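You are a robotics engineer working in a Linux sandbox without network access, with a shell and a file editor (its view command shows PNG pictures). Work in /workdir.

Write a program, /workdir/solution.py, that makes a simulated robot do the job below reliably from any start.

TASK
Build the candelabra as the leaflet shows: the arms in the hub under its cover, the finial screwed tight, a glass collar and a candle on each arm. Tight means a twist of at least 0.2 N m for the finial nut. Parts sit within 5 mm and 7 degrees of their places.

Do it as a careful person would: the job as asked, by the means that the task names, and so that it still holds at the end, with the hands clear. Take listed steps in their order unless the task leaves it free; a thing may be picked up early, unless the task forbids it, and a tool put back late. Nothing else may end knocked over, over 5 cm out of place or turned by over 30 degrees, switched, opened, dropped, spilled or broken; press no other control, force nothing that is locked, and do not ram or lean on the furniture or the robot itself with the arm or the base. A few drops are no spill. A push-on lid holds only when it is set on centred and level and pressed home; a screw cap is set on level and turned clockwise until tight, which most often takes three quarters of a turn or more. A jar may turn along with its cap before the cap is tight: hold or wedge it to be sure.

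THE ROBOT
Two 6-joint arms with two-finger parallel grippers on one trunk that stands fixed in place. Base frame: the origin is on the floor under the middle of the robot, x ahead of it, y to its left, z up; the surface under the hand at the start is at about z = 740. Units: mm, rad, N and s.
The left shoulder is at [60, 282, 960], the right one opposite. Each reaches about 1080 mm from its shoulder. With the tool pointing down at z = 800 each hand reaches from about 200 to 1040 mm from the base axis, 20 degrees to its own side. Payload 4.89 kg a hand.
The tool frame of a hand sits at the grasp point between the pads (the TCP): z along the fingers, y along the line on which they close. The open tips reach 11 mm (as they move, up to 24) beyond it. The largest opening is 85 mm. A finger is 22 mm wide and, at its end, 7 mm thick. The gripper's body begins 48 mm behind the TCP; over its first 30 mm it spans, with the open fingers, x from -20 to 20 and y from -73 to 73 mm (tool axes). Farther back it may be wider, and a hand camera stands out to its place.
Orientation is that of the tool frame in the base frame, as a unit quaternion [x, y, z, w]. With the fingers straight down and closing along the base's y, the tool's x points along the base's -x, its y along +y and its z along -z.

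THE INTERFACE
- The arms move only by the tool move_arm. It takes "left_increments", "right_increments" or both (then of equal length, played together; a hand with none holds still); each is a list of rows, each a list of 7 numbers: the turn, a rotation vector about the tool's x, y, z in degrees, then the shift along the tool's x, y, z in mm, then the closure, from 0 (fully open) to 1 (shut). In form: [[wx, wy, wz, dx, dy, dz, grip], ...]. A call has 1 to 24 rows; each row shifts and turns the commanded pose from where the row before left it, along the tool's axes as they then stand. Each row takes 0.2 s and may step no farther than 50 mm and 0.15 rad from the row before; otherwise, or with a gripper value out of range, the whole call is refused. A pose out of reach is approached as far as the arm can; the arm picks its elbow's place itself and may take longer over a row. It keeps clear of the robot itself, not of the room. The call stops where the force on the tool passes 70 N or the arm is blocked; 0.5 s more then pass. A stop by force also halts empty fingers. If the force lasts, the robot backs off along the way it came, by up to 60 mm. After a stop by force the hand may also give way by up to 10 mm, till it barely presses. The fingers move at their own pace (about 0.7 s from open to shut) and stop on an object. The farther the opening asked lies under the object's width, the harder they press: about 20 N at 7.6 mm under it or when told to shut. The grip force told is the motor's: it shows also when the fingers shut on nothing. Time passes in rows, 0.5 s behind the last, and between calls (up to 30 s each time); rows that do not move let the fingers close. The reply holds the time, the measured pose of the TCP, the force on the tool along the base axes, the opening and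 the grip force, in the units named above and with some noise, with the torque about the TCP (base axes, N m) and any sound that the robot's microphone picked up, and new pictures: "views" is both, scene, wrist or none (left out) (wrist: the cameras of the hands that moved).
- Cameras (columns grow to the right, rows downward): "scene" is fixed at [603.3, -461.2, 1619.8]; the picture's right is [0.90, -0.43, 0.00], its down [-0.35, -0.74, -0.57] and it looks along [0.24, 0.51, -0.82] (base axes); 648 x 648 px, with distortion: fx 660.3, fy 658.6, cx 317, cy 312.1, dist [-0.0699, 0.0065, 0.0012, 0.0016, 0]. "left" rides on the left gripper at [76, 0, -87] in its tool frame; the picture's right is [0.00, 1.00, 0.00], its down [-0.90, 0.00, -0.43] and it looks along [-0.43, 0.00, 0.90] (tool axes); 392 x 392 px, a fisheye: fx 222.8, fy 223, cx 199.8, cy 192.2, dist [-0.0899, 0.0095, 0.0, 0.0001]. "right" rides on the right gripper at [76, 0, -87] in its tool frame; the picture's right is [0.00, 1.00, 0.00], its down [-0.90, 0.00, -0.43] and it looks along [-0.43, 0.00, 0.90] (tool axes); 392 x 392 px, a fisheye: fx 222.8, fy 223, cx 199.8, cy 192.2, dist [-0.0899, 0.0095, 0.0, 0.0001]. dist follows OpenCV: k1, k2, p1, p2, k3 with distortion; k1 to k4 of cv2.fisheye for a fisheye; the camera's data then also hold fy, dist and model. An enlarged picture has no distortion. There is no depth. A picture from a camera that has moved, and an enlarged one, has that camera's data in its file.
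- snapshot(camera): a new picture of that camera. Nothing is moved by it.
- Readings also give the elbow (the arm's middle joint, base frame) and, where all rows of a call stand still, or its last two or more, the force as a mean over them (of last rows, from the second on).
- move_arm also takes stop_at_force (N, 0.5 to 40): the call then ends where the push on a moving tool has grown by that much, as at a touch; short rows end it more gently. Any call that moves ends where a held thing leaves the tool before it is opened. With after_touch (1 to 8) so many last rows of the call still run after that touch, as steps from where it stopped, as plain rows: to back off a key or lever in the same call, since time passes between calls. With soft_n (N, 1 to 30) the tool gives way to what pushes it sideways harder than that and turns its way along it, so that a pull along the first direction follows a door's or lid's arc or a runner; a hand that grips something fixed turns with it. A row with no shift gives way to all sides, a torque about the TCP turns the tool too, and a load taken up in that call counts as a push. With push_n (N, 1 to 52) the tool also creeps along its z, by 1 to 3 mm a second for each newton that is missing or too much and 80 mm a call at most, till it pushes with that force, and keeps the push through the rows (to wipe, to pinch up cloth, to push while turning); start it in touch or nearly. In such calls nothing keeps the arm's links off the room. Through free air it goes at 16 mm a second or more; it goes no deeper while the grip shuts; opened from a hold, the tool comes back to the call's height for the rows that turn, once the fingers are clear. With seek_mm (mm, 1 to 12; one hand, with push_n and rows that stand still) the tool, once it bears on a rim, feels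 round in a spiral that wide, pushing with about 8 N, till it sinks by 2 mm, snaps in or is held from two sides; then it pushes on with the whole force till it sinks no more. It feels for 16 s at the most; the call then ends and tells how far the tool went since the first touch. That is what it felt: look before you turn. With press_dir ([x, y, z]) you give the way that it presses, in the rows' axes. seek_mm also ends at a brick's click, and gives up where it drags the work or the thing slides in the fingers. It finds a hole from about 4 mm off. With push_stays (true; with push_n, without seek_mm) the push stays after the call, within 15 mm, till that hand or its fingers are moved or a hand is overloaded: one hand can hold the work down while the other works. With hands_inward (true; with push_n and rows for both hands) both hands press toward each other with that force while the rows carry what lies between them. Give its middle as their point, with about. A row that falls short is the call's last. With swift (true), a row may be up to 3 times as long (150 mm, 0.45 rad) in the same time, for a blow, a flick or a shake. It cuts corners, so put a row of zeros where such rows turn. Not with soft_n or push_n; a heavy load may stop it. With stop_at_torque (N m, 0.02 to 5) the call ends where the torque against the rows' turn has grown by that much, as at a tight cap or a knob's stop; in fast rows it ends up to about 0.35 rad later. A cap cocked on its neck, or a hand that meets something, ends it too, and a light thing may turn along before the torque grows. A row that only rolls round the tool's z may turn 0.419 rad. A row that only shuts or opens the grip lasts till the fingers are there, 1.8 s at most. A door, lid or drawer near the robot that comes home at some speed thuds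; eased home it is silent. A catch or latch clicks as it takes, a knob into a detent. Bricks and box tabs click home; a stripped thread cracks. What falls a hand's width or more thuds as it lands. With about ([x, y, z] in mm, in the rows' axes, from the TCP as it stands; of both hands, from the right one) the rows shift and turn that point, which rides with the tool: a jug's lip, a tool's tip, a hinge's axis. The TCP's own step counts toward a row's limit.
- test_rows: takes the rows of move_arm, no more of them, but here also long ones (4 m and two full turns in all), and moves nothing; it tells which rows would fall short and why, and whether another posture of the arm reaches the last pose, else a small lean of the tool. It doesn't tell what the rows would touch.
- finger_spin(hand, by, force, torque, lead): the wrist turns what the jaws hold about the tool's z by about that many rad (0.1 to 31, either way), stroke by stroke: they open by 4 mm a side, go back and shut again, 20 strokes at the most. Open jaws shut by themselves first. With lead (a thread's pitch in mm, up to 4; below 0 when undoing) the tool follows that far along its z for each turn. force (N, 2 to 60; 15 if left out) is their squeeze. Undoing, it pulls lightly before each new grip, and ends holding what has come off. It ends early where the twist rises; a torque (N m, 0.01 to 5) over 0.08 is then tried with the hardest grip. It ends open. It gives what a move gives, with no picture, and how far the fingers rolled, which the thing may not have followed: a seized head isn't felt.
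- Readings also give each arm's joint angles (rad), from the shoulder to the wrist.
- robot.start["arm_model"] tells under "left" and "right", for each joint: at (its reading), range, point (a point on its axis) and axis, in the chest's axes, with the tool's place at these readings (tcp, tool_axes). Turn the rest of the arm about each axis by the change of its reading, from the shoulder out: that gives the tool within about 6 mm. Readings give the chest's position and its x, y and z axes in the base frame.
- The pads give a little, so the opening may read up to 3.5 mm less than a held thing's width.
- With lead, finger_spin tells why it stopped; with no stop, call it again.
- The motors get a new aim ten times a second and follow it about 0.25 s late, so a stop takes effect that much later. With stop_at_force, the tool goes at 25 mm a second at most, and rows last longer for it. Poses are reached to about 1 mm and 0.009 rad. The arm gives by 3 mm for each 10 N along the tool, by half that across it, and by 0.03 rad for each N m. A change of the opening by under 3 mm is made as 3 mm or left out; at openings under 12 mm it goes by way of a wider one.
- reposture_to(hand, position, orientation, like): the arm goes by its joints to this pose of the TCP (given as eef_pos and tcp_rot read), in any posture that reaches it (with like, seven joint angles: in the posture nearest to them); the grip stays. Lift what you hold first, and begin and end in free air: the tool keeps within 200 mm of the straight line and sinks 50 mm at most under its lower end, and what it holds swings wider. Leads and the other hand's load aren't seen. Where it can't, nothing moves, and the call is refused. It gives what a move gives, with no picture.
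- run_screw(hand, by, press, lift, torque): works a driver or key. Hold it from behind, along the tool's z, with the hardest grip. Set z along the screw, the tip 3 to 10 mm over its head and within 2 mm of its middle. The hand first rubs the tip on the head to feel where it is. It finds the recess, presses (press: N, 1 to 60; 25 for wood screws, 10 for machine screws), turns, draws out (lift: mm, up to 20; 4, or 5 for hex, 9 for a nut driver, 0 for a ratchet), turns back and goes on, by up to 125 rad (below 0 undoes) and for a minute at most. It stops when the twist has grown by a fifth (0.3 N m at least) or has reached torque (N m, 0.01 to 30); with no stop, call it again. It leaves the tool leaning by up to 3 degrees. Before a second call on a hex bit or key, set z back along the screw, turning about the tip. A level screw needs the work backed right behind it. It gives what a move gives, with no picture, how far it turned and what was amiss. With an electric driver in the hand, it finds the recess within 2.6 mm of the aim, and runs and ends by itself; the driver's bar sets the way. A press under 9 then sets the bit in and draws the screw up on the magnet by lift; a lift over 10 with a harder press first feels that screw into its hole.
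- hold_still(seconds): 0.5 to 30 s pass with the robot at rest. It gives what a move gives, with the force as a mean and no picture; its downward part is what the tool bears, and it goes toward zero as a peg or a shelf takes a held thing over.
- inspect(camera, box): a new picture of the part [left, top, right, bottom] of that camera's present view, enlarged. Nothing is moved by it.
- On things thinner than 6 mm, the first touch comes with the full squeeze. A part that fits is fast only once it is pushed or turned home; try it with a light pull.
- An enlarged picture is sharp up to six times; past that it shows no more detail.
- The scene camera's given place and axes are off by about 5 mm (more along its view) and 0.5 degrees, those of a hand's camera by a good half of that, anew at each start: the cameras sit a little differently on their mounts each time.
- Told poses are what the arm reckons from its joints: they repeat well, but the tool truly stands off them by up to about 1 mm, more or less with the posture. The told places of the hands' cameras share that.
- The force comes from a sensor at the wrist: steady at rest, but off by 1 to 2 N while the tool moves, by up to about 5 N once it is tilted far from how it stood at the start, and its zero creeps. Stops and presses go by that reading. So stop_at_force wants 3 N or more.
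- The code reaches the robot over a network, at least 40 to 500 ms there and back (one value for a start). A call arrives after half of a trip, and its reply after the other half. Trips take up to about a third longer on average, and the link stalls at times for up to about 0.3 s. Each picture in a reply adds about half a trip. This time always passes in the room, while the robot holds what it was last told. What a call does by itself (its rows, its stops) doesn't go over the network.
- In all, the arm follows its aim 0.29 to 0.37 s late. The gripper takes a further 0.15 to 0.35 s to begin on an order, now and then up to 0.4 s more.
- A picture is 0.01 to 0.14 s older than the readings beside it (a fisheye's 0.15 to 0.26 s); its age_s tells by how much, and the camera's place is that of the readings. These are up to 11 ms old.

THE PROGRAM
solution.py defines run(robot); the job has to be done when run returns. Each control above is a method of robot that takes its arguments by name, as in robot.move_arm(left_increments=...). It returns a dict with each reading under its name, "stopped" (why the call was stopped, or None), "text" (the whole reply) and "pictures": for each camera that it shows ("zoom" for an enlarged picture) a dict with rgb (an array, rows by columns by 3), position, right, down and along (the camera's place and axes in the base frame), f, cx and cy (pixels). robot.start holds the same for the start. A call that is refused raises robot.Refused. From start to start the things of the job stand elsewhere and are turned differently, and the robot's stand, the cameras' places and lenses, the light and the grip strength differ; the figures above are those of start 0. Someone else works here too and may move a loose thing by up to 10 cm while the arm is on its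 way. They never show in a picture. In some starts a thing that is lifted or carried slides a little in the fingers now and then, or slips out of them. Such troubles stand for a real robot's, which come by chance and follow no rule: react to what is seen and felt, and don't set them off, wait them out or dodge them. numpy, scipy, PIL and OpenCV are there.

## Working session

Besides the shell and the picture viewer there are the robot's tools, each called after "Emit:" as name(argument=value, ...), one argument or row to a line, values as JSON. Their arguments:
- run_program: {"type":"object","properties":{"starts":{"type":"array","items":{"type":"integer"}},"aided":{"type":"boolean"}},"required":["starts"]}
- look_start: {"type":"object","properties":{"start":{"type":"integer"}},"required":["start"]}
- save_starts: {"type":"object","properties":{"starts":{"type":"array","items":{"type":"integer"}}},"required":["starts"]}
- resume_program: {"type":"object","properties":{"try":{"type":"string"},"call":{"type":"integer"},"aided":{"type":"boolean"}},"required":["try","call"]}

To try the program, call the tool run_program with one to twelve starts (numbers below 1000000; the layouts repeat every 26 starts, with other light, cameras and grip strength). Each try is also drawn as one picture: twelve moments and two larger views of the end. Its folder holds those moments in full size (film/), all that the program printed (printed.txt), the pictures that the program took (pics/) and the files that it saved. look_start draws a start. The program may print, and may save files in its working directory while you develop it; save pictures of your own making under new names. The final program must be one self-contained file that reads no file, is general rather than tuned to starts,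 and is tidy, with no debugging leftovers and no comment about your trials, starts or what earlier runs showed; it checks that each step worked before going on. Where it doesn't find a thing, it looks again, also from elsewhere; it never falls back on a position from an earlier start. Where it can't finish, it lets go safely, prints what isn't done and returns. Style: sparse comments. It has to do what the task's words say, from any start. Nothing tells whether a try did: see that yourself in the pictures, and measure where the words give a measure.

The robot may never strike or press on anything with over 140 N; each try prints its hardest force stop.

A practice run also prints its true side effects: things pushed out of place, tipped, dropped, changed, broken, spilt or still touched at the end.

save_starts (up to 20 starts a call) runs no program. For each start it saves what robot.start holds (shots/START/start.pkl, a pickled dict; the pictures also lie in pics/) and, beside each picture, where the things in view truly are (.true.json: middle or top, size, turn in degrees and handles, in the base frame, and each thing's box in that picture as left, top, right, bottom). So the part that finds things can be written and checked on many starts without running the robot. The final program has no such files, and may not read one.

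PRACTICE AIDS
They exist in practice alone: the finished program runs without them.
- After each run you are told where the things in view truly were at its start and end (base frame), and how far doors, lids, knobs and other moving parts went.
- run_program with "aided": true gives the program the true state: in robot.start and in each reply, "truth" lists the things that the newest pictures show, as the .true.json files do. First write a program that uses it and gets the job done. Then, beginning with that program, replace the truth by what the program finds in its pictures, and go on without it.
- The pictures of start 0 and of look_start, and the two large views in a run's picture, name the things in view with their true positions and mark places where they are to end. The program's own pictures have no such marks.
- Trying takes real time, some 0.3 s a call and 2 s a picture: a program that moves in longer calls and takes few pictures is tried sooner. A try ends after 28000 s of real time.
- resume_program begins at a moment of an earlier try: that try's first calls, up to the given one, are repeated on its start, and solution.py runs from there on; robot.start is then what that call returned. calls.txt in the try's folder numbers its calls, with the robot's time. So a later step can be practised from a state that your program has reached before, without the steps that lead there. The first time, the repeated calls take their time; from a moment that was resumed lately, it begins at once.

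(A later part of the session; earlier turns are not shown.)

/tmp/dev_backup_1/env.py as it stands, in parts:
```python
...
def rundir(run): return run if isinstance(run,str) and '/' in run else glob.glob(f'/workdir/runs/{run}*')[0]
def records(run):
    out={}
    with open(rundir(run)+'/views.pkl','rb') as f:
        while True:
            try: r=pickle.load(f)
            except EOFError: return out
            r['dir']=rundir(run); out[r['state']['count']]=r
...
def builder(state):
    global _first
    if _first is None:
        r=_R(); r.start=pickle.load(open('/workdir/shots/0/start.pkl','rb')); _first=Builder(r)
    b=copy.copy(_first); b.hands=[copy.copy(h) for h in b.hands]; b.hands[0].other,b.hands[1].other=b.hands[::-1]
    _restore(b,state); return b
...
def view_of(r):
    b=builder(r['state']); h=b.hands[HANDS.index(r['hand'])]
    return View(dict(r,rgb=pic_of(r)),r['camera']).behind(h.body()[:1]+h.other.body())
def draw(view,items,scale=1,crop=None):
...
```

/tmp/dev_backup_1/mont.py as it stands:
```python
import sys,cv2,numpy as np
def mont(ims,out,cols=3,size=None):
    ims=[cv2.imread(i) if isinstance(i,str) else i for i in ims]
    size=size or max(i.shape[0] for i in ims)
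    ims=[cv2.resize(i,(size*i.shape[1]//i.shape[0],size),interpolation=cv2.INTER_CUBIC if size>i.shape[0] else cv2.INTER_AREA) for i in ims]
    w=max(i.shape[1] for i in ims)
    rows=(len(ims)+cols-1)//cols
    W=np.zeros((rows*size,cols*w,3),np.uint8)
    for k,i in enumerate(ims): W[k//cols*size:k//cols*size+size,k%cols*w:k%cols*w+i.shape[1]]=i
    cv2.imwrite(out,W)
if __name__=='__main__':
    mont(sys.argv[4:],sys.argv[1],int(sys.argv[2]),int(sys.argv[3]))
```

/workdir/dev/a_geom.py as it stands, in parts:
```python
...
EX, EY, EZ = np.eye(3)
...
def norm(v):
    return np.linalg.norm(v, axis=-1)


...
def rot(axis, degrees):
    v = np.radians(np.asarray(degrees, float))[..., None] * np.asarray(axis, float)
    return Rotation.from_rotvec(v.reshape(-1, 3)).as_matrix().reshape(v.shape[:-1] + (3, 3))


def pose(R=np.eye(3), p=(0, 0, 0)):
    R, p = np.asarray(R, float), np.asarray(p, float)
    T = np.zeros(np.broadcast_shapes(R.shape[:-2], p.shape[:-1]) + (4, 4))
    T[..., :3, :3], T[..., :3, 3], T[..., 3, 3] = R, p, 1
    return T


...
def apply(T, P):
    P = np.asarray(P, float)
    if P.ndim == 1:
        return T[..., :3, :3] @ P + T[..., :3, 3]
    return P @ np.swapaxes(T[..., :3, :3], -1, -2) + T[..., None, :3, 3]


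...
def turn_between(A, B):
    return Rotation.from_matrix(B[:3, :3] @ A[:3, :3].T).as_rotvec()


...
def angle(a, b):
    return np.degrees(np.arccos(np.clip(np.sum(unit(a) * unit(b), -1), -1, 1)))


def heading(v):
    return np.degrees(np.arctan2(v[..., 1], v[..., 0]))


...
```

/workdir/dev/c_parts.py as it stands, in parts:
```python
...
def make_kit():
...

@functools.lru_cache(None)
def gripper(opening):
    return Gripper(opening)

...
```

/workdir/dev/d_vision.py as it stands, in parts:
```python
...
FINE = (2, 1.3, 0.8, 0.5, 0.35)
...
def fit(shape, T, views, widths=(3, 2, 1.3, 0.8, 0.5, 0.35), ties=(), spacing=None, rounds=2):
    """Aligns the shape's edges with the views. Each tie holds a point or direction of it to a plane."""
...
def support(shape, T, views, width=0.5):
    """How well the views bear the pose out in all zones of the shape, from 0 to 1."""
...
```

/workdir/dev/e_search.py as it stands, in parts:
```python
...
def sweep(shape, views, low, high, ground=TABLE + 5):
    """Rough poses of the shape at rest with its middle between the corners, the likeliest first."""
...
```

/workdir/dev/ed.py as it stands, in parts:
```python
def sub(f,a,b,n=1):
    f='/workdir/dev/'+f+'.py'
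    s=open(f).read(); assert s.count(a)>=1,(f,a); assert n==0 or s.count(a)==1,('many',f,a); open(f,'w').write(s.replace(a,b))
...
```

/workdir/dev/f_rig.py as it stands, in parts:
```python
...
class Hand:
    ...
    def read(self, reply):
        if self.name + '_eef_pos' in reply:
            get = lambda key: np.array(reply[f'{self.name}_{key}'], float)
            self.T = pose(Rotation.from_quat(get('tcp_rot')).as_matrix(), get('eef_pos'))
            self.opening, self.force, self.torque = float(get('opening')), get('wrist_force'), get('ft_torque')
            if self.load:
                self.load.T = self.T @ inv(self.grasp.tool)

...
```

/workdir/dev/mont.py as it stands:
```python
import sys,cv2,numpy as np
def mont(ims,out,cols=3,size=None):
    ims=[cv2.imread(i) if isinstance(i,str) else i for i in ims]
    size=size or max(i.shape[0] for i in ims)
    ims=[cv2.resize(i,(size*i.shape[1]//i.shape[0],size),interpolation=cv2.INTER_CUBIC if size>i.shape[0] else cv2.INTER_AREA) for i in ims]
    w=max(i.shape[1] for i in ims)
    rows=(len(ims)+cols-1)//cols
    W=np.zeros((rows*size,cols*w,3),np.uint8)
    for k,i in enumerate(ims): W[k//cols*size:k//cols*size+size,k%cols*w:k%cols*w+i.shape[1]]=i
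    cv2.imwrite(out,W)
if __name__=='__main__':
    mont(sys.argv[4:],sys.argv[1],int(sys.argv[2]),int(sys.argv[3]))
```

```bash
cd /workdir/dev; sed -n 201,401p i_job.py; cat z_debug.py env.py
```

```text
                return
        raise Trouble(f'the {name} did not get to its place')

    def fetch(self, name):
        """Takes up such a part and returns the hand; or None, if a part that was lost turns out to sit in its place."""
        loose = [thing for thing in self.things if thing.name == name and thing not in self.built]
        loose.sort(key=lambda thing: (not thing.lost, -round(thing.skin[:, 2].max() / 15), thing.middle[0]))
        for thing in loose:
            place = min(self.places(name), key=lambda place: norm(place.point - thing.T[:3, 3]))
            if norm((place.point - thing.T[:3, 3])[:2]) < 40 and thing.T[2, 3] > place.point[2] - 10:
                self.locate_work(self.free_hand(place.point))
                if self.examine_on(thing, place) and place.holds(thing):
                    return self.accept(thing, place)
            elif not thing.lost:
                thing.lost = not self.examine(thing)
            if thing.lost:
                thing = self.recover(thing)
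            for (gap, lean), place in itertools.product(((1.5, 50), (0, 50), (0, 68)), self.places(name)):
                planner = Planner(self, thing, place, gap)
                ways = planner.direct, planner.by_table, planner.by_hands, planner.by_both
                if plan := planner.pick(thing.T, ways, self.tried, lean):
                    return self.take(thing, *plan)
        raise Trouble(f'no {name} can be grasped')

    def deliver(self, hand):
        thing = hand.load
        for _ in range(3):
            planners = [Planner(self, thing, place, gap) for place in self.places(thing.name) for gap in (1.5, 0, -1.3)]
            for planner in planners:
                if setting := planner.direct(hand, hand.grasp):
                    return self.set_on(hand, planner.place, *setting[:2])
            for planner in planners:
                if setting := planner.by_table(hand, hand.grasp):
                    return self.put_down(hand, *setting[:2])
                if passing := planner.by_hands(hand, hand.grasp) or planner.by_both(hand, hand.grasp):
                    break
            else:
                break
            hand = self.hand_over(hand, *passing[:2])
        self.lay_aside(hand)
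        raise Trouble(f'the {thing.name} cannot be brought to its place in this grasp')

    def set_on(self, hand, place, goal, opening):
        thing, spin = hand.load, inv(place.seat.T) @ goal
        self.note('set on', thing.name, hand.name, goal[:3, 3], opening, angle((goal @ hand.grasp.tool)[:3, 2], -EZ))  #D
        self.travel(hand, place.lifted(spin, place.depth + HOVER) @ hand.grasp.tool)
        if not (plain := self.line_up(hand, place)):
            self.line_up_helped(hand, place, spin)
        for attempt in range(3):
            self.glide(hand, place.lifted(spin, place.depth + 6) @ hand.grasp.tool, 15)
            if attempt or not plain or thing.name in LONG:
                self.line_up_helped(hand, place, spin)
                self.glide(hand, place.lifted(spin, place.depth + 4) @ hand.grasp.tool)
            self.checkpoint('hover', spin=spin, opening=opening)  #D
            if self.lower(hand, place, spin):
                break
            self.feel(hand, above(hand.T, place.depth + 4 - place.height(thing)), 10, 4)
        else:
            raise Trouble(f'the {thing.name} does not go on')
        thing.T = place.lifted(spin, THREAD * (thing.name == 'finial')) @ pose(rot(EY, SAG * (thing.name == 'arm')))
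        self.let_go(hand, opening)
        self.confirm(hand, thing)
        self.accept(thing, place)
        self.park(hand.other)

    def accept(self, thing, place):
        thing.seat = place.seat
        self.built.append(thing)

    def anchors(self, hand, place):
        """The built parts by which the place is measured, and the things that hide them."""
        anchors = [place.seat] + [part for part in self.built[-1:] if place.name in STACK and part.name in STACK]
        return anchors, [hand.load] + [part for part in self.built if part not in anchors]

    def line_up(self, hand, place):
        """Measures the held part and its seat with the hand's own camera, and tells whether both are plain to it."""
        anchors, screens = self.anchors(hand, place)
        self.rest()
        if not self.check_load(hand, self.load_view(hand, hand.load)):
            return False
        view = self.picture(hand, place.point + (place.depth - 10) * EZ, 130)
        return self.track(anchors, [view.behind(screens)], place.name not in LONG)

    def line_up_helped(self, hand, place, spin):
        """Measures the held part against its seat, with the other hand's camera looking on from the side."""
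        thing, helper, (anchors, screens) = hand.load, hand.other, self.anchors(hand, place)
        entry, gap = place.point + place.depth * EZ, max(place.height(thing) - place.depth, 0)
        seated, near = place.lifted(spin, np.array([0, place.depth + 6]))
        hiding = hand.body(near @ hand.grasp.tool, hand.opening) + [Thing(thing.shape, near)] + self.built
        swept = [limb for T in back(seated @ hand.grasp.tool, APPROACH[::5]) for limb in hand.body(T, 85)]
        eye = apply(near @ hand.grasp.tool, hand.mount[:3, 3])
        if not self.aim(helper, entry + 3 * EZ, 25, [eye], hiding, (50, 62, 72), avoid=swept):
            return
        views = [self.picture(helper, entry + (5 + 0.7 * gap) * EZ, 110 + 1.5 * gap), self.picture(hand, entry, 150)]
        for _ in range(2):
            if not self.track(anchors, [view.behind(screens) for view in views]):
                self.locate_work(helper)
                raise Trouble(f'the {place.seat.name} was not where it had been')
            views = [self.aligned(view, anchors, screens) or view for view in views]
        if gap > 20:
            views[1] = self.load_view(hand, thing)
        self.measure_load(hand, [view.behind(self.built) for view in views])
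        tools = place.lifted(spin, np.linspace(0, place.depth + gap, 7)) @ hand.grasp.tool
        if room(hand, tools, hand.opening, self.others(thing)).min() < -3:
            raise Trouble(f'the {thing.name} has slid in the fingers')

    def lower(self, hand, place, spin):
        """Slides the held part down to its seat, feeling for the hole if it meets the rim. Tells whether it got there."""
        thing = hand.load
        home = 2.0 + THREAD * (thing.name == 'finial')
        marks = np.unique(np.r_[np.arange(-7, 5, 1.0), np.arange(5, place.depth - 5, 4.0), np.arange(-5, 5, 1.0) + place.depth])[::-1]
        for force in (4, 8, 8):
            self.follow(hand, place.lifted(spin, marks[marks < place.height(thing)]) @ hand.grasp.tool, stop_at_force=force)
            self.note('lowered', place.height(thing), hand.force, hand.torque)  #D
            if place.height(thing) < home:
                return True
            if force > 4 and place.height(thing) > place.depth - 2.5:
                self.call('move_arm', **{hand.name + '_increments': [[0, 0, 0, 0, 0, 0, 1]] * 3}, push_n=8, seek_mm=4,
                          press_dir=(-EZ @ hand.T[:3, :3]).tolist())
                self.note('sought', inv(place.lifted(spin, 0)) @ thing.T[:, 3], self.last['stopped'])  #D
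                if place.height(thing) > place.depth - 2.5:
                    break
                hand.grasp = hand.grasp._replace(tool=inv(place.lifted(spin, place.height(thing))) @ hand.T)
                if place.height(thing) < home:
                    return True
        return False

    def confirm(self, hand, thing):
        """Checks that the part, just let go, is where it should be."""
        self.rest()
        view = self.picture(hand, thing.middle, 2 * thing.shape.reach + 50).behind(thing.near(self.built, 100))
        ties = [tie_point(np.zeros(3), axis, thing.T[:3, 3], 0.8) for axis in np.eye(3)] + leash(thing.shape, thing.T, 20, 2)
        T = fit(thing.shape, thing.T, [view], (3,) + FINE, ties)
        score, off = support(thing.shape, T, [view], 0.45), T[:3, 3] - thing.T[:3, 3]
        self.note('confirm', thing.name, off, np.degrees(turn_between(thing.T, T)), score)  #D
        if score < 0.65 * SURE[thing.name] or norm(off) > 2.5:
            raise Trouble(f'the {thing.name} does not seem to sit in its place')
        if thing.name == 'arm':
            thing.T = turned(thing.T, turn_between(thing.T, T) * EZ, thing.T[:3, 3])
        self.compare(thing)  #D

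    def tighten(self):
        """Spins the finial down its thread until the wrist feels the torque. Till then it doesn't count as built."""
        finial, place = self.built.pop(), self.places('finial')[0]
        planner, grasp = Planner(self, finial, place, 0.3), next(g for g in grasps(finial.shape) if g.kind == (6, 0))
        hands = [hand for hand in self.hands if planner.direct(hand, grasp)]
        if not hands:
            raise Trouble('the finial is out of reach')
        hand = min(hands, key=lambda hand: norm(hand.T[:3, 3] - finial.middle))
        goal, opening, _ = planner.direct(hand, grasp)
        spin, height = inv(place.seat.T) @ goal, np.clip(place.height(finial), 0, THREAD)
        self.park(hand.other)
        self.grip(hand, opening)
        self.travel(hand, back(place.lifted(spin, height) @ grasp.tool, APPROACH[-1]))
        self.rest()
        view = self.picture(hand, finial.middle, 110).behind(self.made('arm') + self.made('hub'))
        if not self.track([place.seat, *self.made('cover'), finial], [view]):
            raise Trouble('the finial is not where it was')
        self.glide(hand, back(place.lifted(spin, height) @ grasp.tool, 25))
        for _ in range(6):
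            finial.T = place.lifted(spin, max(height, 0))
            self.feel(hand, pose(hand.T[:3, :3], (finial.T @ grasp.tool)[:3, 3]), 6, 3)
            reply = self.call('finger_spin', hand=hand.name, by=float(np.clip(height / LEAD + 6, 4, 31)), force=25,
                              torque=TIGHT if height > -1 else ENOUGH, lead=PITCH)
            height -= LEAD * abs(reply['fingers rolled'])
            self.note('spin', height, reply['stopped'], hand.T[:3, 3], hand.opening)  #D
            if 'torque' in (reply['stopped'] or ''):
                break
        else:
            raise Trouble('the finial does not get tight')
        if height > 3:
            self.call('finger_spin', hand=hand.name, by=float((height - THREAD) / LEAD - 3), force=60, lead=-PITCH)
            self.let_go(hand, opening)
            raise Trouble('the finial jammed high on its thread')
        finial.T = place.lifted(spin, 0)
        self.let_go(hand, opening)
        self.confirm(hand, finial)
        self.accept(finial, place)
        self.locate_work(hand)

    def review(self):
        """Looks the finished candelabra over, takes parts that have left it off the list, and clears the hands."""
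        hand = self.free_hand(self.built[0].middle)
        views = self.look_around(hand, self.made('finial')[0].middle, 300, 2)
        for thing in self.made('candle') + self.made('collar'):
            seen = [view.behind([part for part in self.built if part is not thing]) for view in views]
            T = fit(thing.shape, thing.T, seen, (3,) + FINE, leash(thing.shape, thing.T, 2, 2))
            self.note('review', thing.name, T[:3, 3] - thing.T[:3, 3], support(thing.shape, T, seen))  #D
            if support(thing.shape, T, seen) < 0.7 * SURE[thing.name] or norm(T[:3, 3] - thing.T[:3, 3]) > 4:
                self.built.remove(thing)
        self.park(hand)


def run(robot):
    builder = Builder(robot)
    try:
        builder.build()
        print('The candelabra is built.')
    except Trouble as trouble:
        builder.clear_off()
        print(f'Stopped, as {trouble}. Not done: {", ".join(builder.missing())}')


# ================================================================ development only
import pickle, time, traceback, os
np.set_printoptions(precision=2, suppress=True, linewidth=200)
_T0 = time.time()
_NAMES = {'candelabra foot': 'foot', 'glass bead': 'bead', 'arm hub': 'hub', 'candelabra arm': 'arm', 'hub cover': 'cover',
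          'glass collar': 'collar', 'finial nut': 'finial', 'short candle': 'candle'}
Rig.count, Rig.truth, Rig.clock, Rig.base_count = 0, (), 0.0, 0

def _fmt(x):
    if isinstance(x, (float, np.floating)): return f'{x:.2f}'
    if isinstance(x, np.ndarray): return '[' + ' '.join(f'{v:.2f}' for v in x.ravel()) + ']'
    if isinstance(x, (list, tuple)): return '(' + ', '.join(_fmt(v) for v in x) + ')'
    return str(x)

def _note(self, *a):
    with open('log.txt', 'a') as f:
        f.write(f'{self.count:4d} {time.time() - _T0:5.0f}s ' + ' '.join(_fmt(x) for x in a) + '\n')

def _trace(self, control, arguments, reply):
    self.count += 1; self.last = reply
    self.clock = reply.get('time_s', self.clock)
    if reply.get('truth') and control == 'inspect': self.truth = reply['truth']
    with open('trace.txt', 'a') as f:
        a = {k: (len(v) if k.endswith('increments') else v) for k, v in arguments.items() if k != 'box'}
        h = arguments.get('hand') or arguments.get('camera') or ('left' if 'left_increments' in arguments else 'right' if 'right_increments' in arguments else None)
        f.write(f"{self.count} t={self.clock} {control} {a} " + (' '.join(f"{reply.get(h + '_' + k)}" for k in ('eef_pos', 'wrist_force', 'ft_torque', 'opening')) if h and control != 'inspect' else '') + f" {reply.get('stopped') or ''} "
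                + ' | '.join(l for l in reply['text'].split('\n') if not l.startswith(('left_', 'right_', 'time_s', 'chest', 'truth')))[:300] * (control != 'inspect') + '\n')

def _state(self):
    ix = lambda t: None if t is None or t not in self.things else self.things.index(t)
    return dict(count=self.count, clock=self.clock, table=self.table, things=[(t.name, t.T, t.score, t.lost, ix(t.seat)) for t in self.things],
                built=[ix(t) for t in self.built], hands=[(h.T, h.opening, h.mount, h.closure, ix(h.load), h.grasp and tuple(h.grasp)) for h in self.hands])

def _restore(self, s):
    self.count, self.table = s['count'], s['table']
    self.things = [Thing(self.kit[n], T) for n, T, *_ in s['things']]
    for t, (_, _, t.score, t.lost, k) in zip(self.things, s['things']):
        t.seat = None if k is None else self.things[k]
    self.built = [self.things[k] for k in s['built']]
    for h, (h.T, h.opening, h.mount, h.closure, k, g) in zip(self.hands, s['hands']):
        h.load, h.grasp = None if k is None else self.things[k], g and Grasp(*g)
    self.tried, self.attitude = [], np.eye(3)

def _keep(self, view, hand):
    with open('views.pkl', 'ab') as f:
        pickle.dump(dict(state=_state(self), hand=hand.name, f=view.f, cx=view.centre[0], cy=view.centre[1], camera=view.camera,
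                         truth=self.truth, jpg=cv2.imencode('.webp', view.rgb, [cv2.IMWRITE_WEBP_QUALITY, 101])[1] if KEEP_RGB else None), f)

def _checkpoint(self, tag='step', **extra):
    pickle.dump(dict(_state(self), start=self.first, extra=extra, tag=tag), open(f'state_{self.count}.pkl', 'wb'))
    self.note('CHECKPOINT', tag, len(self.built), 't=', self.clock)
    self.extra = extra
    if STOP(self, tag): raise SystemExit

def _compare(self, thing):
    c = [t for t in self.truth if _NAMES.get(t['name']) == thing.name]
    if c:
        t = min(c, key=lambda t: norm(thing.middle - t['centre']))
        self.note('   truth', thing.name, 'at', thing.middle, 'err', thing.middle - t['centre'], 'tilt', angle(thing.T[:3, 2], EZ), t['tilt'], 'yaw', heading(thing.T[:3, 0]), t['yaw'])

def _halt(self, trouble):
    self.troubles = getattr(self, 'troubles', 0) + 1
    _checkpoint(self, 'trouble')
    if self.troubles > MAX_TROUBLES: raise SystemExit

Rig.note, Rig.trace, Rig.keep, Rig.checkpoint, Rig.compare, Rig.halt = _note, _trace, _keep, _checkpoint, _compare, _halt
RESUME, MAX_TROUBLES, KEEP_RGB, EXPERIMENT = None, 99, False, None
STOP = lambda self, tag: False

class _Start:
    def __init__(self, robot, start): self.__dict__.update(robot=robot, start=start)
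    def __getattr__(self, k): return getattr(self.robot, k)

def run(robot):
    b = None
    try:
        if RESUME:
            s = pickle.load(open(RESUME, 'rb'))
            b = Builder(_Start(robot, s['start'])); b.first = s['start']; _restore(b, s)
            for h in b.hands: h.read(robot.start)
            if EXPERIMENT: EXPERIMENT(b, s['extra'])
            else: b.assemble()
        else:
            b = Builder(robot)
            b.first = {k: v for k, v in robot.start.items() if k not in ('pictures', 'truth')}
            b.first['pictures'] = {k: {a: x for a, x in p.items() if a != 'rgb'} for k, p in robot.start['pictures'].items()}
            EXPERIMENT(b, {}) if EXPERIMENT else b.build()
        print('BUILT', len(b.built), f'{time.time() - _T0:.0f}s')
    except SystemExit:
        print('halted at', len(b.built), f'{time.time() - _T0:.0f}s')
    except Trouble as e:
        b.clear_off(); print('GAVE UP', len(b.built), e)
    except Exception:
        print(traceback.format_exc()[-1200:])
import sys,glob,pickle,time,json,os
sys.path.insert(0,'/workdir/dev')
for _f in sorted(glob.glob('/workdir/dev/[a-j]_*.py'))+['/workdir/dev/z_debug.py']: exec(compile(open(_f).read(),_f,'exec'))
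from mont import mont
Rig.note=lambda self,*a: print(*[_fmt(x) for x in a])
class _R:
    class Refused(Exception): pass
def rundir(run): return run if isinstance(run,str) and '/' in run else glob.glob(f'/workdir/runs/{run}*')[0]
def records(run):
    out={}
    with open(rundir(run)+'/views.pkl','rb') as f:
        while True:
            try: r=pickle.load(f)
            except EOFError: return out
            r['dir']=rundir(run); out[r['state']['count']]=r
_first=None
def builder(state):
    global _first
    if _first is None:
        r=_R(); r.start=pickle.load(open('/workdir/shots/0/start.pkl','rb')); _first=Builder(r)
    b=copy.copy(_first); b.hands=[copy.copy(h) for h in b.hands]; b.hands[0].other,b.hands[1].other=b.hands[::-1]
    _restore(b,state); return b
def pic_of(r):
    fs=sorted(glob.glob(r['dir']+'/pics/*_zoom.png'))
    k=sorted(records(r['dir'])).index(r['state']['count'])
    return cv2.imread(fs[k])[...,::-1].copy()
def view_of(r):
    b=builder(r['state']); h=b.hands[HANDS.index(r['hand'])]
    return View(dict(r,rgb=pic_of(r)),r['camera']).behind(h.body()[:1]+h.other.body())
def draw(view,items,scale=1,crop=None):
    im=cv2.resize(view.rgb[...,::-1],None,fx=scale,fy=scale,interpolation=cv2.INTER_CUBIC)
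    U=[]
    for shape,T in items:
        P,N,w,o,_=view.edges(shape,T)
        uv=(view.project(P)[0]+.5)*scale-.5; U.append(uv)
        for u,oo in zip(uv,o): cv2.circle(im,(int(round(u[0])),int(round(u[1]))),1,(0,255,0) if oo else (255,255,0),-1)
    if crop and len(np.concatenate(U)):
        U=np.concatenate(U); c=(U.min(0)+U.max(0))/2; r=(U.max(0)-U.min(0)).max()/2*crop+5
        im=cv2.getRectSubPix(im,(int(2*r),int(2*r)),tuple(c))
    return im
def show(run,counts,out='/workdir/m1.png',cols=3,size=440,model=True,crop=None):
    R=records(run); ims=[]
    for c in counts:
        v=view_of(R[c]); b=builder(R[c]['state'])
        im=draw(v,[(t.shape,t.T) for t in b.things if t.name in ORDER and model]); cv2.putText(im,str(c),(5,25),0,.8,(0,0,255),2); ims.append(im)
    mont(ims,out,cols,size)
def replay_examine(run,counts,name):
    R=records(run); b=builder(R[counts[0]]['state']); V=[view_of(R[c]) for c in counts]; b.truth=R[counts[-1]]['truth']
    P=V[0].eye+0; ray=unit(V[0].rays(V[0].size/2))
    thing=min([t for t in b.things if t.name==name],key=lambda t:norm(np.cross(t.middle-P,ray)))
    it=iter([V[:2],V[2:3],V[3:]]); b.look_around=lambda *a,**k: next(it); b.grip=lambda *a:None
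    return b,thing,V,b.examine(thing)
```

```bash
cd /workdir; ls runs/025_start9* | head -30; head -c 2500 runs/025_start9/log.txt; python3 - <<'E'
import json,glob
fs=sorted(glob.glob('/workdir/shots/9/**/*.true.json',recursive=True)); print(fs)
for f in fs[:3]:
    d=json.load(open(f))
    for t in (d if isinstance(d,list) else d.get('things',d)):
        if 'arm' in t['name'] : print(t)
E
```

```text
calls.txt
film
film.png
log.txt
pics
printed.txt
solution.py
state_1030.pkl
state_1250.pkl
state_1456.pkl
state_1666.pkl
state_1871.pkl
state_206.pkl
state_2105.pkl
state_2124.pkl
state_2131.pkl
state_2150.pkl
state_2156.pkl
state_2183.pkl
state_2189.pkl
state_2215.pkl
state_2221.pkl
state_2398.pkl
state_408.pkl
state_610.pkl
state_819.pkl
trace.txt
views.pkl
  34    43s found leaflet [1066.74 29.59 875.83] 0.59
  34    74s found tray [788.91 -178.52 753.09] 0.37
  34    75s found rack [806.03 426.00 755.45] 0.33
  34    96s found foot [860.86 138.70 821.83] 0.50
  34   153s found collar [806.68 -261.71 759.63] 0.59
  34   155s found collar [788.54 -178.38 759.55] 0.58
  34   156s found collar [770.61 -95.54 759.96] 0.58
  34   156s found cover [668.95 -175.23 760.38] 0.46
  34   157s found bead [788.26 335.87 771.42] 0.42
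  34   184s found hub [912.02 353.67 769.83] 0.33
  34   211s found candle [887.48 -233.89 797.16] 0.54
  34   211s found candle [871.52 -160.39 796.97] 0.50
  34   211s found candle [855.01 -87.20 797.57] 0.47
  34   281s found arm [975.23 473.05 773.81] 0.25
  40   304s examined arm (([975.58 473.05 772.11], 1.26, 0.34), ([975.58 473.05 772.11], 1.26, 0.34), ([989.04 459.00 757.01], 63.81, 0.06))
  40   304s    truth arm at [975.58 473.05 772.11] err [-0.42 0.05 1.11] tilt 1.26 1 yaw -137.19 -137.00
  40   344s found arm [809.27 478.03 787.84] 0.24
  46   364s examined arm (([810.24 477.49 784.55], 0.52, 0.31), ([810.24 477.49 784.55], 0.52, 0.31), ([810.23 477.49 784.55], 0.52, 0.31))
  46   364s    truth arm at [810.23 477.49 784.55] err [0.23 0.49 0.55] tilt 0.52 0 yaw -94.18 -94.00
  46   377s found arm [796.58 487.54 760.41] 0.12
  52   402s examined arm ()
  52   429s found arm [609.75 341.31 750.12] 0.12
  58   443s examined arm (([613.99 343.88 760.50], 62.77, 0.07), ([626.89 337.91 760.17], 63.74, 0.05), ([594.82 361.45 780.39], 5.30, 0.04))
  58   456s found arm [645.13 371.95 758.19] 0.06
  64   467s examined arm (([602.01 378.07 761.97], 56.23, 0.07))
  64   474s found arm [748.94 -272.43 761.20] 0.06
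  71   489s examined arm (([737.46 -304.12 758.42], 114.39, 0.08), ([747.01 -246.71 763.15], 61.56, 0.04))
  71   496s found arm [665.42 -228.73 783.47] 0.12
  77   512s examined arm ()
 107   546s found arm [641.32 373.99 759.66] 0.15
 113   556s examined arm ()
 113   563s found arm [685.16 522.62 765.61] 0.15
 119   575s examined arm (([687.93 517.45 775.77], 20.31, 0.10))
 119   583s found arm [608.52 343.98 757.49] 0.12
 125   593s examined arm (([611.87 343.63 749.71], 94.61, 0.22), ([592.75 352.74 759.79], 73.28, 0.07), ([601.47 370.76 760.56], 67.46, 0.06))
 128   599s examined arm (([611.64 343.87 754.17], 83.43, 0.07), ([600.78 370.97 761.18], 68.11, 0.05))
 128   607s found arm [680.37 -272.35 769.67] 0.09
 135   621s examined arm (([720.06 -286.83 779.08], 20.90, 0.06))['/workdir/shots/9/pics/000_left.true.json', '/workdir/shots/9/pics/000_right.true.json', '/workdir/shots/9/pics/000_scene.true.json']
{'name': 'arm hub', 'centre': [912.0, 354.0, 769.0], 'size': [58.0, 58.0, 41.0], 'yaw': -145.0, 'tilt': 0, 'foot_top_z': [748.0, 789.0], 'box': [178, 242, 205, 270]}
{'name': 'candelabra arm', 'centre': [611.0, 343.0, 749.0], 'size': [103.0, 36.0, 64.0], 'yaw': -35.0, 'tilt': 101, 'foot_top_z': [710.0, 787.0], 'box': [150, 84, 215, 135]}
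{'name': 'candelabra arm', 'centre': [810.0, 477.0, 784.0], 'size': [103.0, 36.0, 64.0], 'yaw': -94.0, 'tilt': 0, 'foot_top_z': [752.0, 816.0], 'box': [229, 211, 282, 236]}
{'name': 'candelabra arm', 'centre': [976.0, 473.0, 771.0], 'size': [103.0, 36.0, 64.0], 'yaw': -137.0, 'tilt': 1, 'foot_top_z': [738.0, 804.0], 'box': [225, 263, 258, 289]}
{'name': 'arm hub', 'centre': [912.0, 354.0, 769.0], 'size': [58.0, 58.0, 41.0], 'yaw': -145.0, 'tilt': 0, 'foot_top_z': [748.0, 789.0], 'box': [374, 228, 390, 250]}
{'name': 'candelabra arm', 'centre': [611.0, 343.0, 749.0], 'size': [103.0, 36.0, 64.0], 'yaw': -35.0, 'tilt': 101, 'foot_top_z': [710.0, 787.0], 'box': [391, 138, 411, 170]}
{'name': 'candelabra arm', 'centre': [810.0, 477.0, 784.0], 'size': [103.0, 36.0, 64.0], 'yaw': -94.0, 'tilt': 0, 'foot_top_z': [752.0, 816.0], 'box': [402, 208, 415, 224]}
{'name': 'candelabra arm', 'centre': [976.0, 473.0, 771.0], 'size': [103.0, 36.0, 64.0], 'yaw': -137.0, 'tilt': 1, 'foot_top_z': [738.0, 804.0], 'box': [385, 239, 398, 259]}
{'name': 'arm hub', 'centre': [912.0, 354.0, 769.0], 'size': [58.0, 58.0, 41.0], 'yaw': -145.0, 'tilt': 0, 'foot_top_z': [748.0, 789.0], 'box': [298, 198, 313, 227]}
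{'name': 'candelabra arm', 'centre': [611.0, 343.0, 749.0], 'size': [103.0, 36.0, 64.0], 'yaw': -35.0, 'tilt': 101, 'foot_top_z': [710.0, 787.0]}
{'name': 'candelabra arm', 'centre': [810.0, 477.0, 784.0], 'size': [103.0, 36.0, 64.0], 'yaw': -94.0, 'tilt': 0, 'foot_top_z': [752.0, 816.0], 'box': [216, 164, 236, 191]}
{'name': 'candelabra arm', 'centre': [976.0, 473.0, 771.0], 'size': [103.0, 36.0, 64.0], 'yaw': -137.0, 'tilt': 1, 'foot_top_z': [738.0, 804.0], 'box': [289, 151, 317, 185]}
```

```bash
cd /workdir; cat > /tmp/t1.py <<'E'
exec(open('/workdir/dev/env.py').read())
R=records('025_start9')
cs=[c for c in R if 40<c<135]; print(cs)
b=builder(R[125]['state'])
print(b.table)
V=[view_of(R[c]) for c in (55,58,122,125,128) if c in R]
shape=b.kit['arm']
best=[]
rng=np.random.default_rng(0)
t0=time.time()
for k in range(120):
    Rm=rot(EZ,-35+rng.normal(0,8)+180*(k%2))@rot(EY,rng.uniform(-35,35))@rot(EX,rng.choice([-1,1])*rng.uniform(85,115))
    T=pose(Rm,np.array([611,343,749])-Rm@shape.middle)
    T=fit(shape,T,V,(3,2,1.4,1,.7),(),2.5); best.append((support(shape,T,V,.7),T))
best.sort(key=lambda p:-p[0])
for s,T in best[:5]: print(s,apply(T,shape.middle),angle(T[:3,2],EZ),heading(T[:3,0]),np.degrees(np.arcsin(T[2,0])),apply(T,shape.skin)[:,2].min())
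T=fit(shape,best[0][1],V,FINE); np.save('/tmp/arm9.npy',T)
S=apply(T,shape.skin); print(support(shape,T,V,.45), S[S[:,0]>602][:,2].min(), S[S[:,0]>606][:,2].min())
mont([draw(v,[(shape,T)]) for v in V],'/workdir/m1.png',3,440)
E
python3 /tmp/t1.py
```

```text
[43, 46, 49, 52, 55, 58, 61, 64, 68, 71, 74, 77, 80, 81, 84, 85, 88, 89, 93, 94, 97, 98, 101, 102, 105, 106, 110, 113, 116, 119, 122, 125, 128, 132]
[[ 601. -497.]
 [1040.  757.]]
0.14711068641111089 [611.13 342.68 748.6 ] 101.05523937043077 -34.58991874761524 17.14222142146677 727.3135235335563
0.14673436534366405 [611.14 342.71 748.64] 100.60773072527425 -34.484491860270964 17.00673683141981 727.4838541284857
0.14511918895903422 [611.15 342.74 748.65] 100.92848210510505 -34.60507988328784 17.098868976617492 727.39831000304
0.1451010042873051 [611.16 342.78 748.71] 100.89077459084423 -34.578899979219585 17.151947391011777 727.417075926876
0.14491750924873645 [611.19 342.87 748.8 ] 100.96931087830507 -34.54862705113864 17.27548962818031 727.4074499488117
0.125227713359972 740.2292127265434 740.2292127265434
```

View /workdir/m1.png

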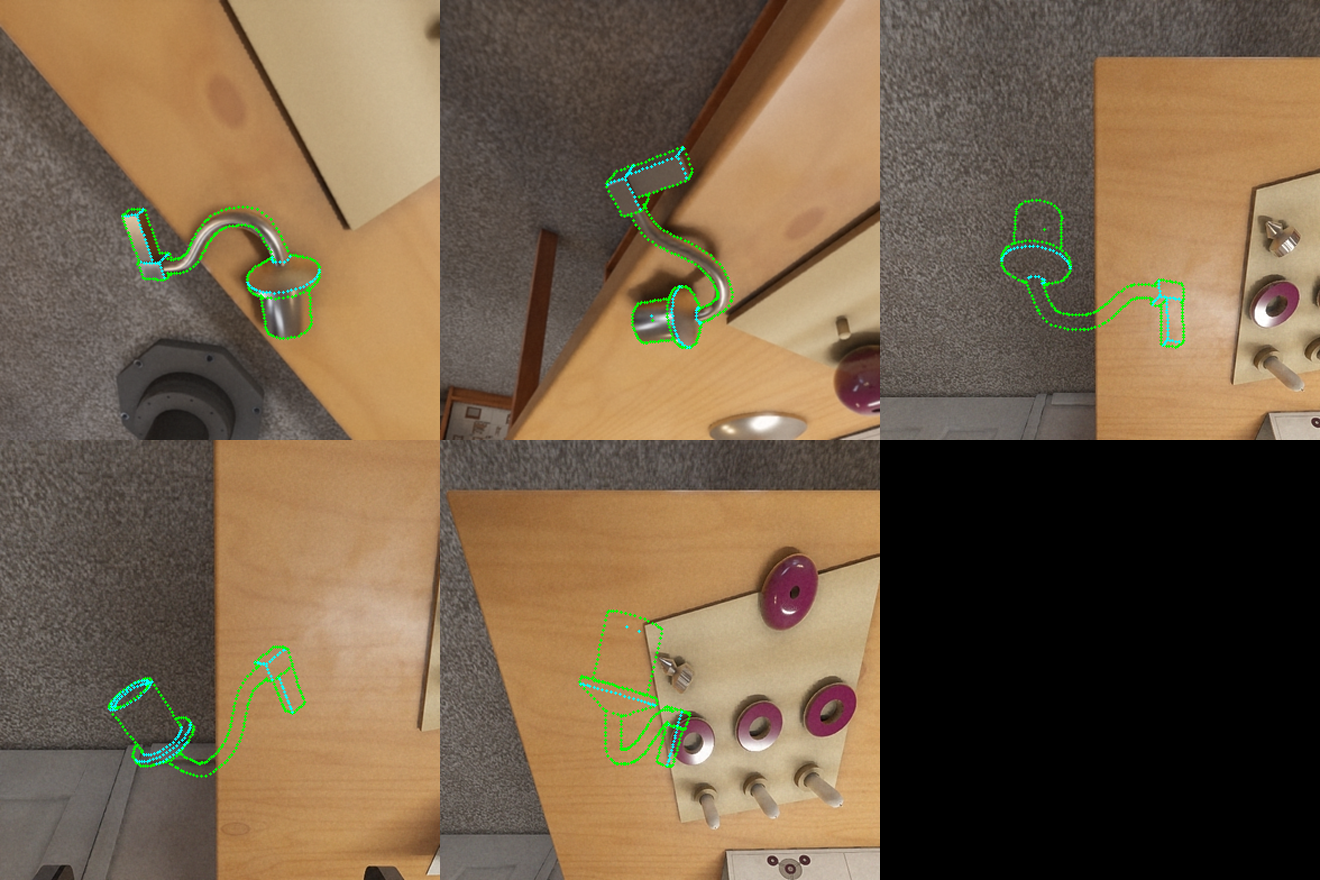

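```bash
cd /workdir; python3 - <<'E'
import sys; sys.path.insert(0,'dev')
from ed import *
sub('env.py',"fs=sorted(glob.glob(r['dir']+'/pics/*_zoom.png'))","fs=sorted(glob.glob(r['dir']+'/pics/*_zoom.png'),key=lambda f:int(os.path.basename(f).split('_')[0]))")
sub('env.py',"def records(run):\n","@functools.lru_cache(None)\ndef records(run):\n")
E
cat dev/ed.py dev/build.py dev/reexamine.py dev/digest.py; cat > /tmp/t1.py <<'E'
exec(open('/workdir/dev/env.py').read())
R=records('025_start9')
b=builder(R[125]['state']); shape=b.kit['arm']; T=np.load('/tmp/arm9.npy')
for cs in ((55,58),(122,125),(122,125,128)):
    V=[view_of(R[c]) for c in cs]
    F=fit(shape,T,V,FINE); print(cs,support(shape,F,V,.45),apply(F,shape.middle))
    P=apply(T,shape.middle)
    for g in (745,735,727):
        for s,S in sweep(shape,V,P[:2]-45,P[:2]+45,g)[:3]: print('   ',g,round(s,2),apply(S,shape.middle),angle(S[:3,2],EZ),heading(S[:3,0]), np.degrees(norm(turn_between(S,T))))
E
python3 /tmp/t1.py
```

```text
def sub(f,a,b,n=1):
    f='/workdir/dev/'+f+'.py'
    s=open(f).read(); assert s.count(a)>=1,(f,a); assert n==0 or s.count(a)==1,('many',f,a); open(f,'w').write(s.replace(a,b))
def block(f,start,end,new):
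    p='/workdir/dev/'+f+'.py'; s=open(p).read(); a=s.index(start); b=s.index(end,a+1) if end else len(s)
    open(p,'w').write(s[:a]+new+s[b:])
"""build.py final | build.py [python statements appended to the dev build] ; @file appends a file"""
import sys,glob,re
src=''.join(open(f).read() for f in sorted(glob.glob('/workdir/dev/[a-j]_*.py')))
if sys.argv[1:]==['final']:
    src=''.join(l for l in src.splitlines(True) if not l.rstrip().endswith('#D'))
else:
    src+=open('/workdir/dev/z_debug.py').read()+'\n'+'\n'.join(open(a[1:]).read() if a[0]=='@' else a for a in sys.argv[1:])+'\n'
compile(src,'solution.py','exec')
open('/workdir/solution.py','w').write(src)
print(len(src.splitlines()),'lines')
"""replays the close looks of runs: reexamine.py names run..."""
exec(open('/workdir/dev/env.py').read())
import re
Rig.note=lambda *a: None
for run in sys.argv[2:]:
    R=records(run); L=open(rundir(run)+'/log.txt').read().splitlines(); ks=sorted(R); done=set(); last=None; out=[]
    for i,l in enumerate(L):
        w=l.split()
        if w[2]=='found': last=np.array(re.search(r'\[(.*)\]',l)[1].split(),float)
        if w[2]!='examined' or w[3] not in sys.argv[1] or w[3]=='on': continue
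        c=int(w[0]); j=ks.index(c)
        if ks[j-1] in done: continue
        done.add(c); cs=[ks[j-1],c]
        if i+1<len(L) and L[i+1].split()[2:4]==['examined',w[3]] and int(L[i+1].split()[0])==ks[j+1]: cs.append(ks[j+1])
        V=[view_of(R[k]) for k in cs]; b=builder(R[cs[0]]['state'])
        rays=[unit(v.rays(v.size/2)) for v in V]; A=[np.eye(3)-np.outer(r,r) for r in rays]
        P=np.linalg.solve(sum(A),sum(a@v.eye for a,v in zip(A,V)))
        mine=[t for t in b.things if t.name==w[3] and norm(t.middle-P)<65]
        if mine: t=min(mine,key=lambda t:norm(t.middle-P))
        else:
            sh=b.kit[w[3]]; t=Thing(sh,pose(p=(last if last is not None and norm(last-P)<40 else P)-sh.middle))
        it=iter([V[:2],V[2:3]]); b.look_around=lambda *a,**k: next(it,[])
        t0=time.time(); ok=b.examine(t)
        tr=[x['centre'] for k in cs for x in R[k]['truth'] if _NAMES.get(x['name'])==w[3]]
        err=min([norm(t.middle-x) for x in tr],default=999)
        out.append(f"{c}{w[3][:2]}:{'Y' if ok else 'n'}"+(f"{t.score:.2f}" if ok else '')+(f"({support(t.shape,t.T,without(V,[o for o in t.near(b.things,100)],b.table,True),.45):.2f})" if ok else '')+f"/{err:.0f}")
    print(run,' '.join(out),flush=True)
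"""digest.py RUN : the odd things in a dev run's log"""
import sys,re,glob,numpy as np
for d in sorted(glob.glob(f'/workdir/runs/{sys.argv[1]}*')):
    print('==',d.split('/')[-1]); L=open(d+'/log.txt').read().splitlines(); stats={}
    for i,l in enumerate(L):
        w=l.split(); k=w[2]; odd=False
        vs=[np.array(v.split(),float) for v in re.findall(r'\[([^\]]*)\]',l)]
        if k in('TROUBLE','sought','spin'): odd=True
        if k=='truth':
            t=re.search(r'tilt (\S+) (\S+)',l); odd=np.linalg.norm(vs[1][:2])>2.2 or abs(vs[1][2])>2.5 or abs(float(t[1])-float(t[2]))>3.5
            if odd: l+='  <- '+' '.join(L[i-1].split()[2:4])
        if k=='lowered': odd=float(w[3])>2 and not 6<float(w[3])<9
        if k=='load': odd=w[4]=='False'
        if k=='measured': odd=np.linalg.norm(vs[0])>4 or np.linalg.norm(vs[1])>5; stats.setdefault('m'+w[3],[]).append(float(w[4]))
        if k=='confirm': stats.setdefault('c'+w[3],[]).append(float(w[-1])); odd=np.linalg.norm(vs[0])>1.6
        if k=='recheck': odd=float(w[-1])<0.25 or np.linalg.norm(vs[0])>2
        if k=='review': odd=np.linalg.norm(vs[0])>2.5 or float(w[-1])<0.27
        if k=='tracked': odd=float(w[-1])<0.24 or np.linalg.norm(vs[0])>2.5
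        if k=='examined' and not(i+1<len(L) and 'truth' in L[i+1]): odd=True; l=' '.join(w[:4])+' '+' '.join(re.findall(r', ([\d.]+)\)',l))
        if odd: print(re.sub(r'(\d\.\d)\d(?=[ \]].*\])',r'\1',l)[:160])
    print({k:min(v) for k,v in stats.items()})
(55, 58) 0.2906344569679711 [611.13 342.67 748.62]
    745 0.19 [614.16 342.67 760.76] 70.0 -36.000000000000014 36.11918580156199
    745 0.13 [608.16 312.67 775.83] 24.99999999999999 -102.00000000000003 107.18447436223668
    745 0.12 [617.16 381.67 767.95] 52.0 138.0 166.04925742512424
    735 0.2 [608.16 345.67 752.72] 86.0 -41.99999999999999 25.079694603596987
    735 0.15 [614.16 378.67 752.72] 86.0 138.0 170.3090858063007
    735 0.14 [605.16 372.67 765.83] 24.99999999999999 156.0 177.54223417193742
    727 0.22 [605.16 342.67 744.72] 86.0 -41.99999999999999 25.079694603596987
    727 0.15 [605.16 381.67 745.31] 102.0 138.0 172.62791814112367
    727 0.14 [629.16 345.67 757.83] 24.99999999999999 138.0 161.29955546959718
(122, 125) 0.0160885521915591 [610.37 342.14 746.75]
    745 0.11 [626.16 354.67 777.15] 0.0 48.00000000000001 113.77990583118444
    745 0.1 [596.16 321.67 777.15] 0.0 -131.99999999999997 142.10087846316262
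    745 0.1 [578.16 318.67 760.76] 70.0 -144.0 117.91258889532452
    735 0.13 [626.16 354.67 767.15] 0.0 48.00000000000001 113.77990583118444
    735 0.1 [593.16 318.67 767.15] 0.0 -131.99999999999997 142.10087846316262
    735 0.1 [575.16 321.67 765.83] 24.99999999999999 -162.0 171.22326715797695
    727 0.13 [626.16 357.67 759.15] 0.0 48.00000000000001 113.77990583118444
    727 0.11 [635.16 375.67 759.15] 0.0 48.00000000000001 113.77990583118444
    727 0.1 [632.16 342.67 749.95] 51.99999999999999 -131.99999999999997 175.5010070585144
(122, 125, 128) 0.015735549297965976 [610.72 342.59 747.47]
    745 0.1 [626.16 357.67 777.15] 0.0 48.00000000000001 113.77990583118444
    745 0.09 [590.16 345.67 762.72] 86.0 89.99999999999999 168.34765792136565
    745 0.09 [572.16 315.67 777.15] 0.0 -144.0 149.16409667578688
    735 0.12 [626.16 357.67 767.15] 0.0 48.00000000000001 113.77990583118444
    735 0.1 [569.16 375.67 765.83] 25.000000000000004 132.0 158.86701601085153
    735 0.09 [593.16 333.67 767.15] 0.0 -144.0 149.16409667578688
    727 0.11 [626.16 357.67 759.15] 0.0 48.00000000000001 113.77990583118444
    727 0.1 [587.16 333.67 759.15] 0.0 -144.0 149.16409667578688
    727 0.09 [578.16 360.67 745.31] 102.0 144.0 163.4711241287265Traceback (most recent call last):
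  File "<stdin>", line 3, in <module>
  File "/workdir/dev/ed.py", line 3, in sub
    s=open(f).read(); assert s.count(a)>=1,(f,a); assert n==0 or s.count(a)==1,('many',f,a); open(f,'w').write(s.replace(a,b))
      ~~~~^^^
FileNotFoundError: [Errno 2] No such file or directory: '/workdir/dev/env.py.py'
```

```bash
cd /workdir; python3 - <<'E'
import sys; sys.path.insert(0,'dev')
from ed import *
sub('env',"fs=sorted(glob.glob(r['dir']+'/pics/*_zoom.png'))","fs=sorted(glob.glob(r['dir']+'/pics/*_zoom.png'),key=lambda f:int(os.path.basename(f).split('_')[0]))")
sub('env',"def records(run):\n","@functools.lru_cache(None)\ndef records(run):\n")
E
cat > /tmp/t2.py <<'E'
exec(open('/workdir/dev/env.py').read())
kit=make_kit()
for run in ['019_start2','021_start1','022_start3','022_start4','022_start5','025_start6','025_start7','025_start8','025_start10','025_start11','025_start12','025_start26']:
    fs=sorted(glob.glob(rundir(run)+'/state_*.pkl'),key=lambda f:int(f.split('_')[-1][:-4]))
    s=pickle.load(open(fs[0],'rb')); out=[]
    for n,T,*_ in s['things']:
        if n=='arm':
            pitch=np.degrees(np.arcsin(T[2,0])); roll=np.degrees(np.arctan2(T[2,1],T[2,2]))
            out.append(f"({apply(T,kit[n].middle)[0]:.0f},{apply(T,kit[n].middle)[1]:.0f}) r{roll:.0f} p{pitch:.0f} z{apply(T,kit[n].skin)[:,2].min():.0f}")
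    oth=[f"{n}:{angle(T[:3,2],EZ):.0f}/{apply(T,kit[n].skin)[:,2].min():.0f}" for n,T,*_ in s['things'] if n in('hub','cover','bead','finial')]
    print(run,' | '.join(out),'  ',' '.join(oth))
E
python3 /tmp/t2.py
```

```text
019_start2 (728,540) r85 p2 z742 | (938,481) r-0 p7 z742 | (795,435) r-85 p8 z748    cover:3/747 bead:132/736 hub:1/749 finial:90/746
021_start1 (913,306) r0 p7 z741 | (795,453) r2 p-2 z755 | (668,446) r81 p-0 z738    cover:0/748 bead:0/740 hub:12/742 finial:90/748
022_start3 (688,625) r86 p1 z739 | (829,552) r0 p3 z749 | (891,505) r85 p8 z748    bead:97/737 cover:3/748 hub:15/743 finial:104/742
022_start4 (684,540) r-49 p-2 z740 | (857,442) r-56 p-12 z746 | (979,460) r85 p7 z740    cover:3/747 bead:0/748 hub:0/748 finial:90/739
022_start5 (794,196) r-85 p7 z748 | (1002,269) r-85 p7 z740 | (810,301) r90 p3 z748    bead:3/738 cover:9/741 hub:1/741 finial:90/741
025_start6 (703,546) r0 p7 z739 | (932,658) r1 p-1 z740 | (808,570) r0 p-1 z752    bead:2/746 cover:9/746 hub:2/749 finial:90/740
025_start7 (689,493) r1 p6 z742 | (915,470) r-0 p6 z741 | (809,453) r0 p-1 z753    bead:3/746 cover:6/745 hub:2/748 finial:90/739
025_start8 (669,288) r85 p2 z739 | (649,408) r85 p8 z740 | (827,411) r0 p-0 z752    cover:11/741 bead:0/748 hub:11/740 finial:90/748
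025_start10 (729,466) r3 p-1 z752 | (891,466) r0 p-1 z753 | (784,471) r57 p-11 z747    bead:0/739 cover:13/741 hub:12/741 finial:89/748
025_start11 (677,516) r-48 p-2 z741 | (975,433) r-0 p-1 z740 | (811,467) r-0 p-0 z753    bead:2/748 cover:14/740 hub:1/749 finial:90/740
025_start12 (657,458) r85 p8 z740 | (831,401) r0 p-1 z754 | (917,399) r57 p1 z748    cover:8/744 bead:0/740 hub:1/748 finial:90/740
025_start26 (627,432) r-90 p4 z740 | (786,452) r0 p-0 z752 | (940,436) r-101 p7 z739    bead:93/743 cover:11/740 hub:0/749 finial:90/747
```

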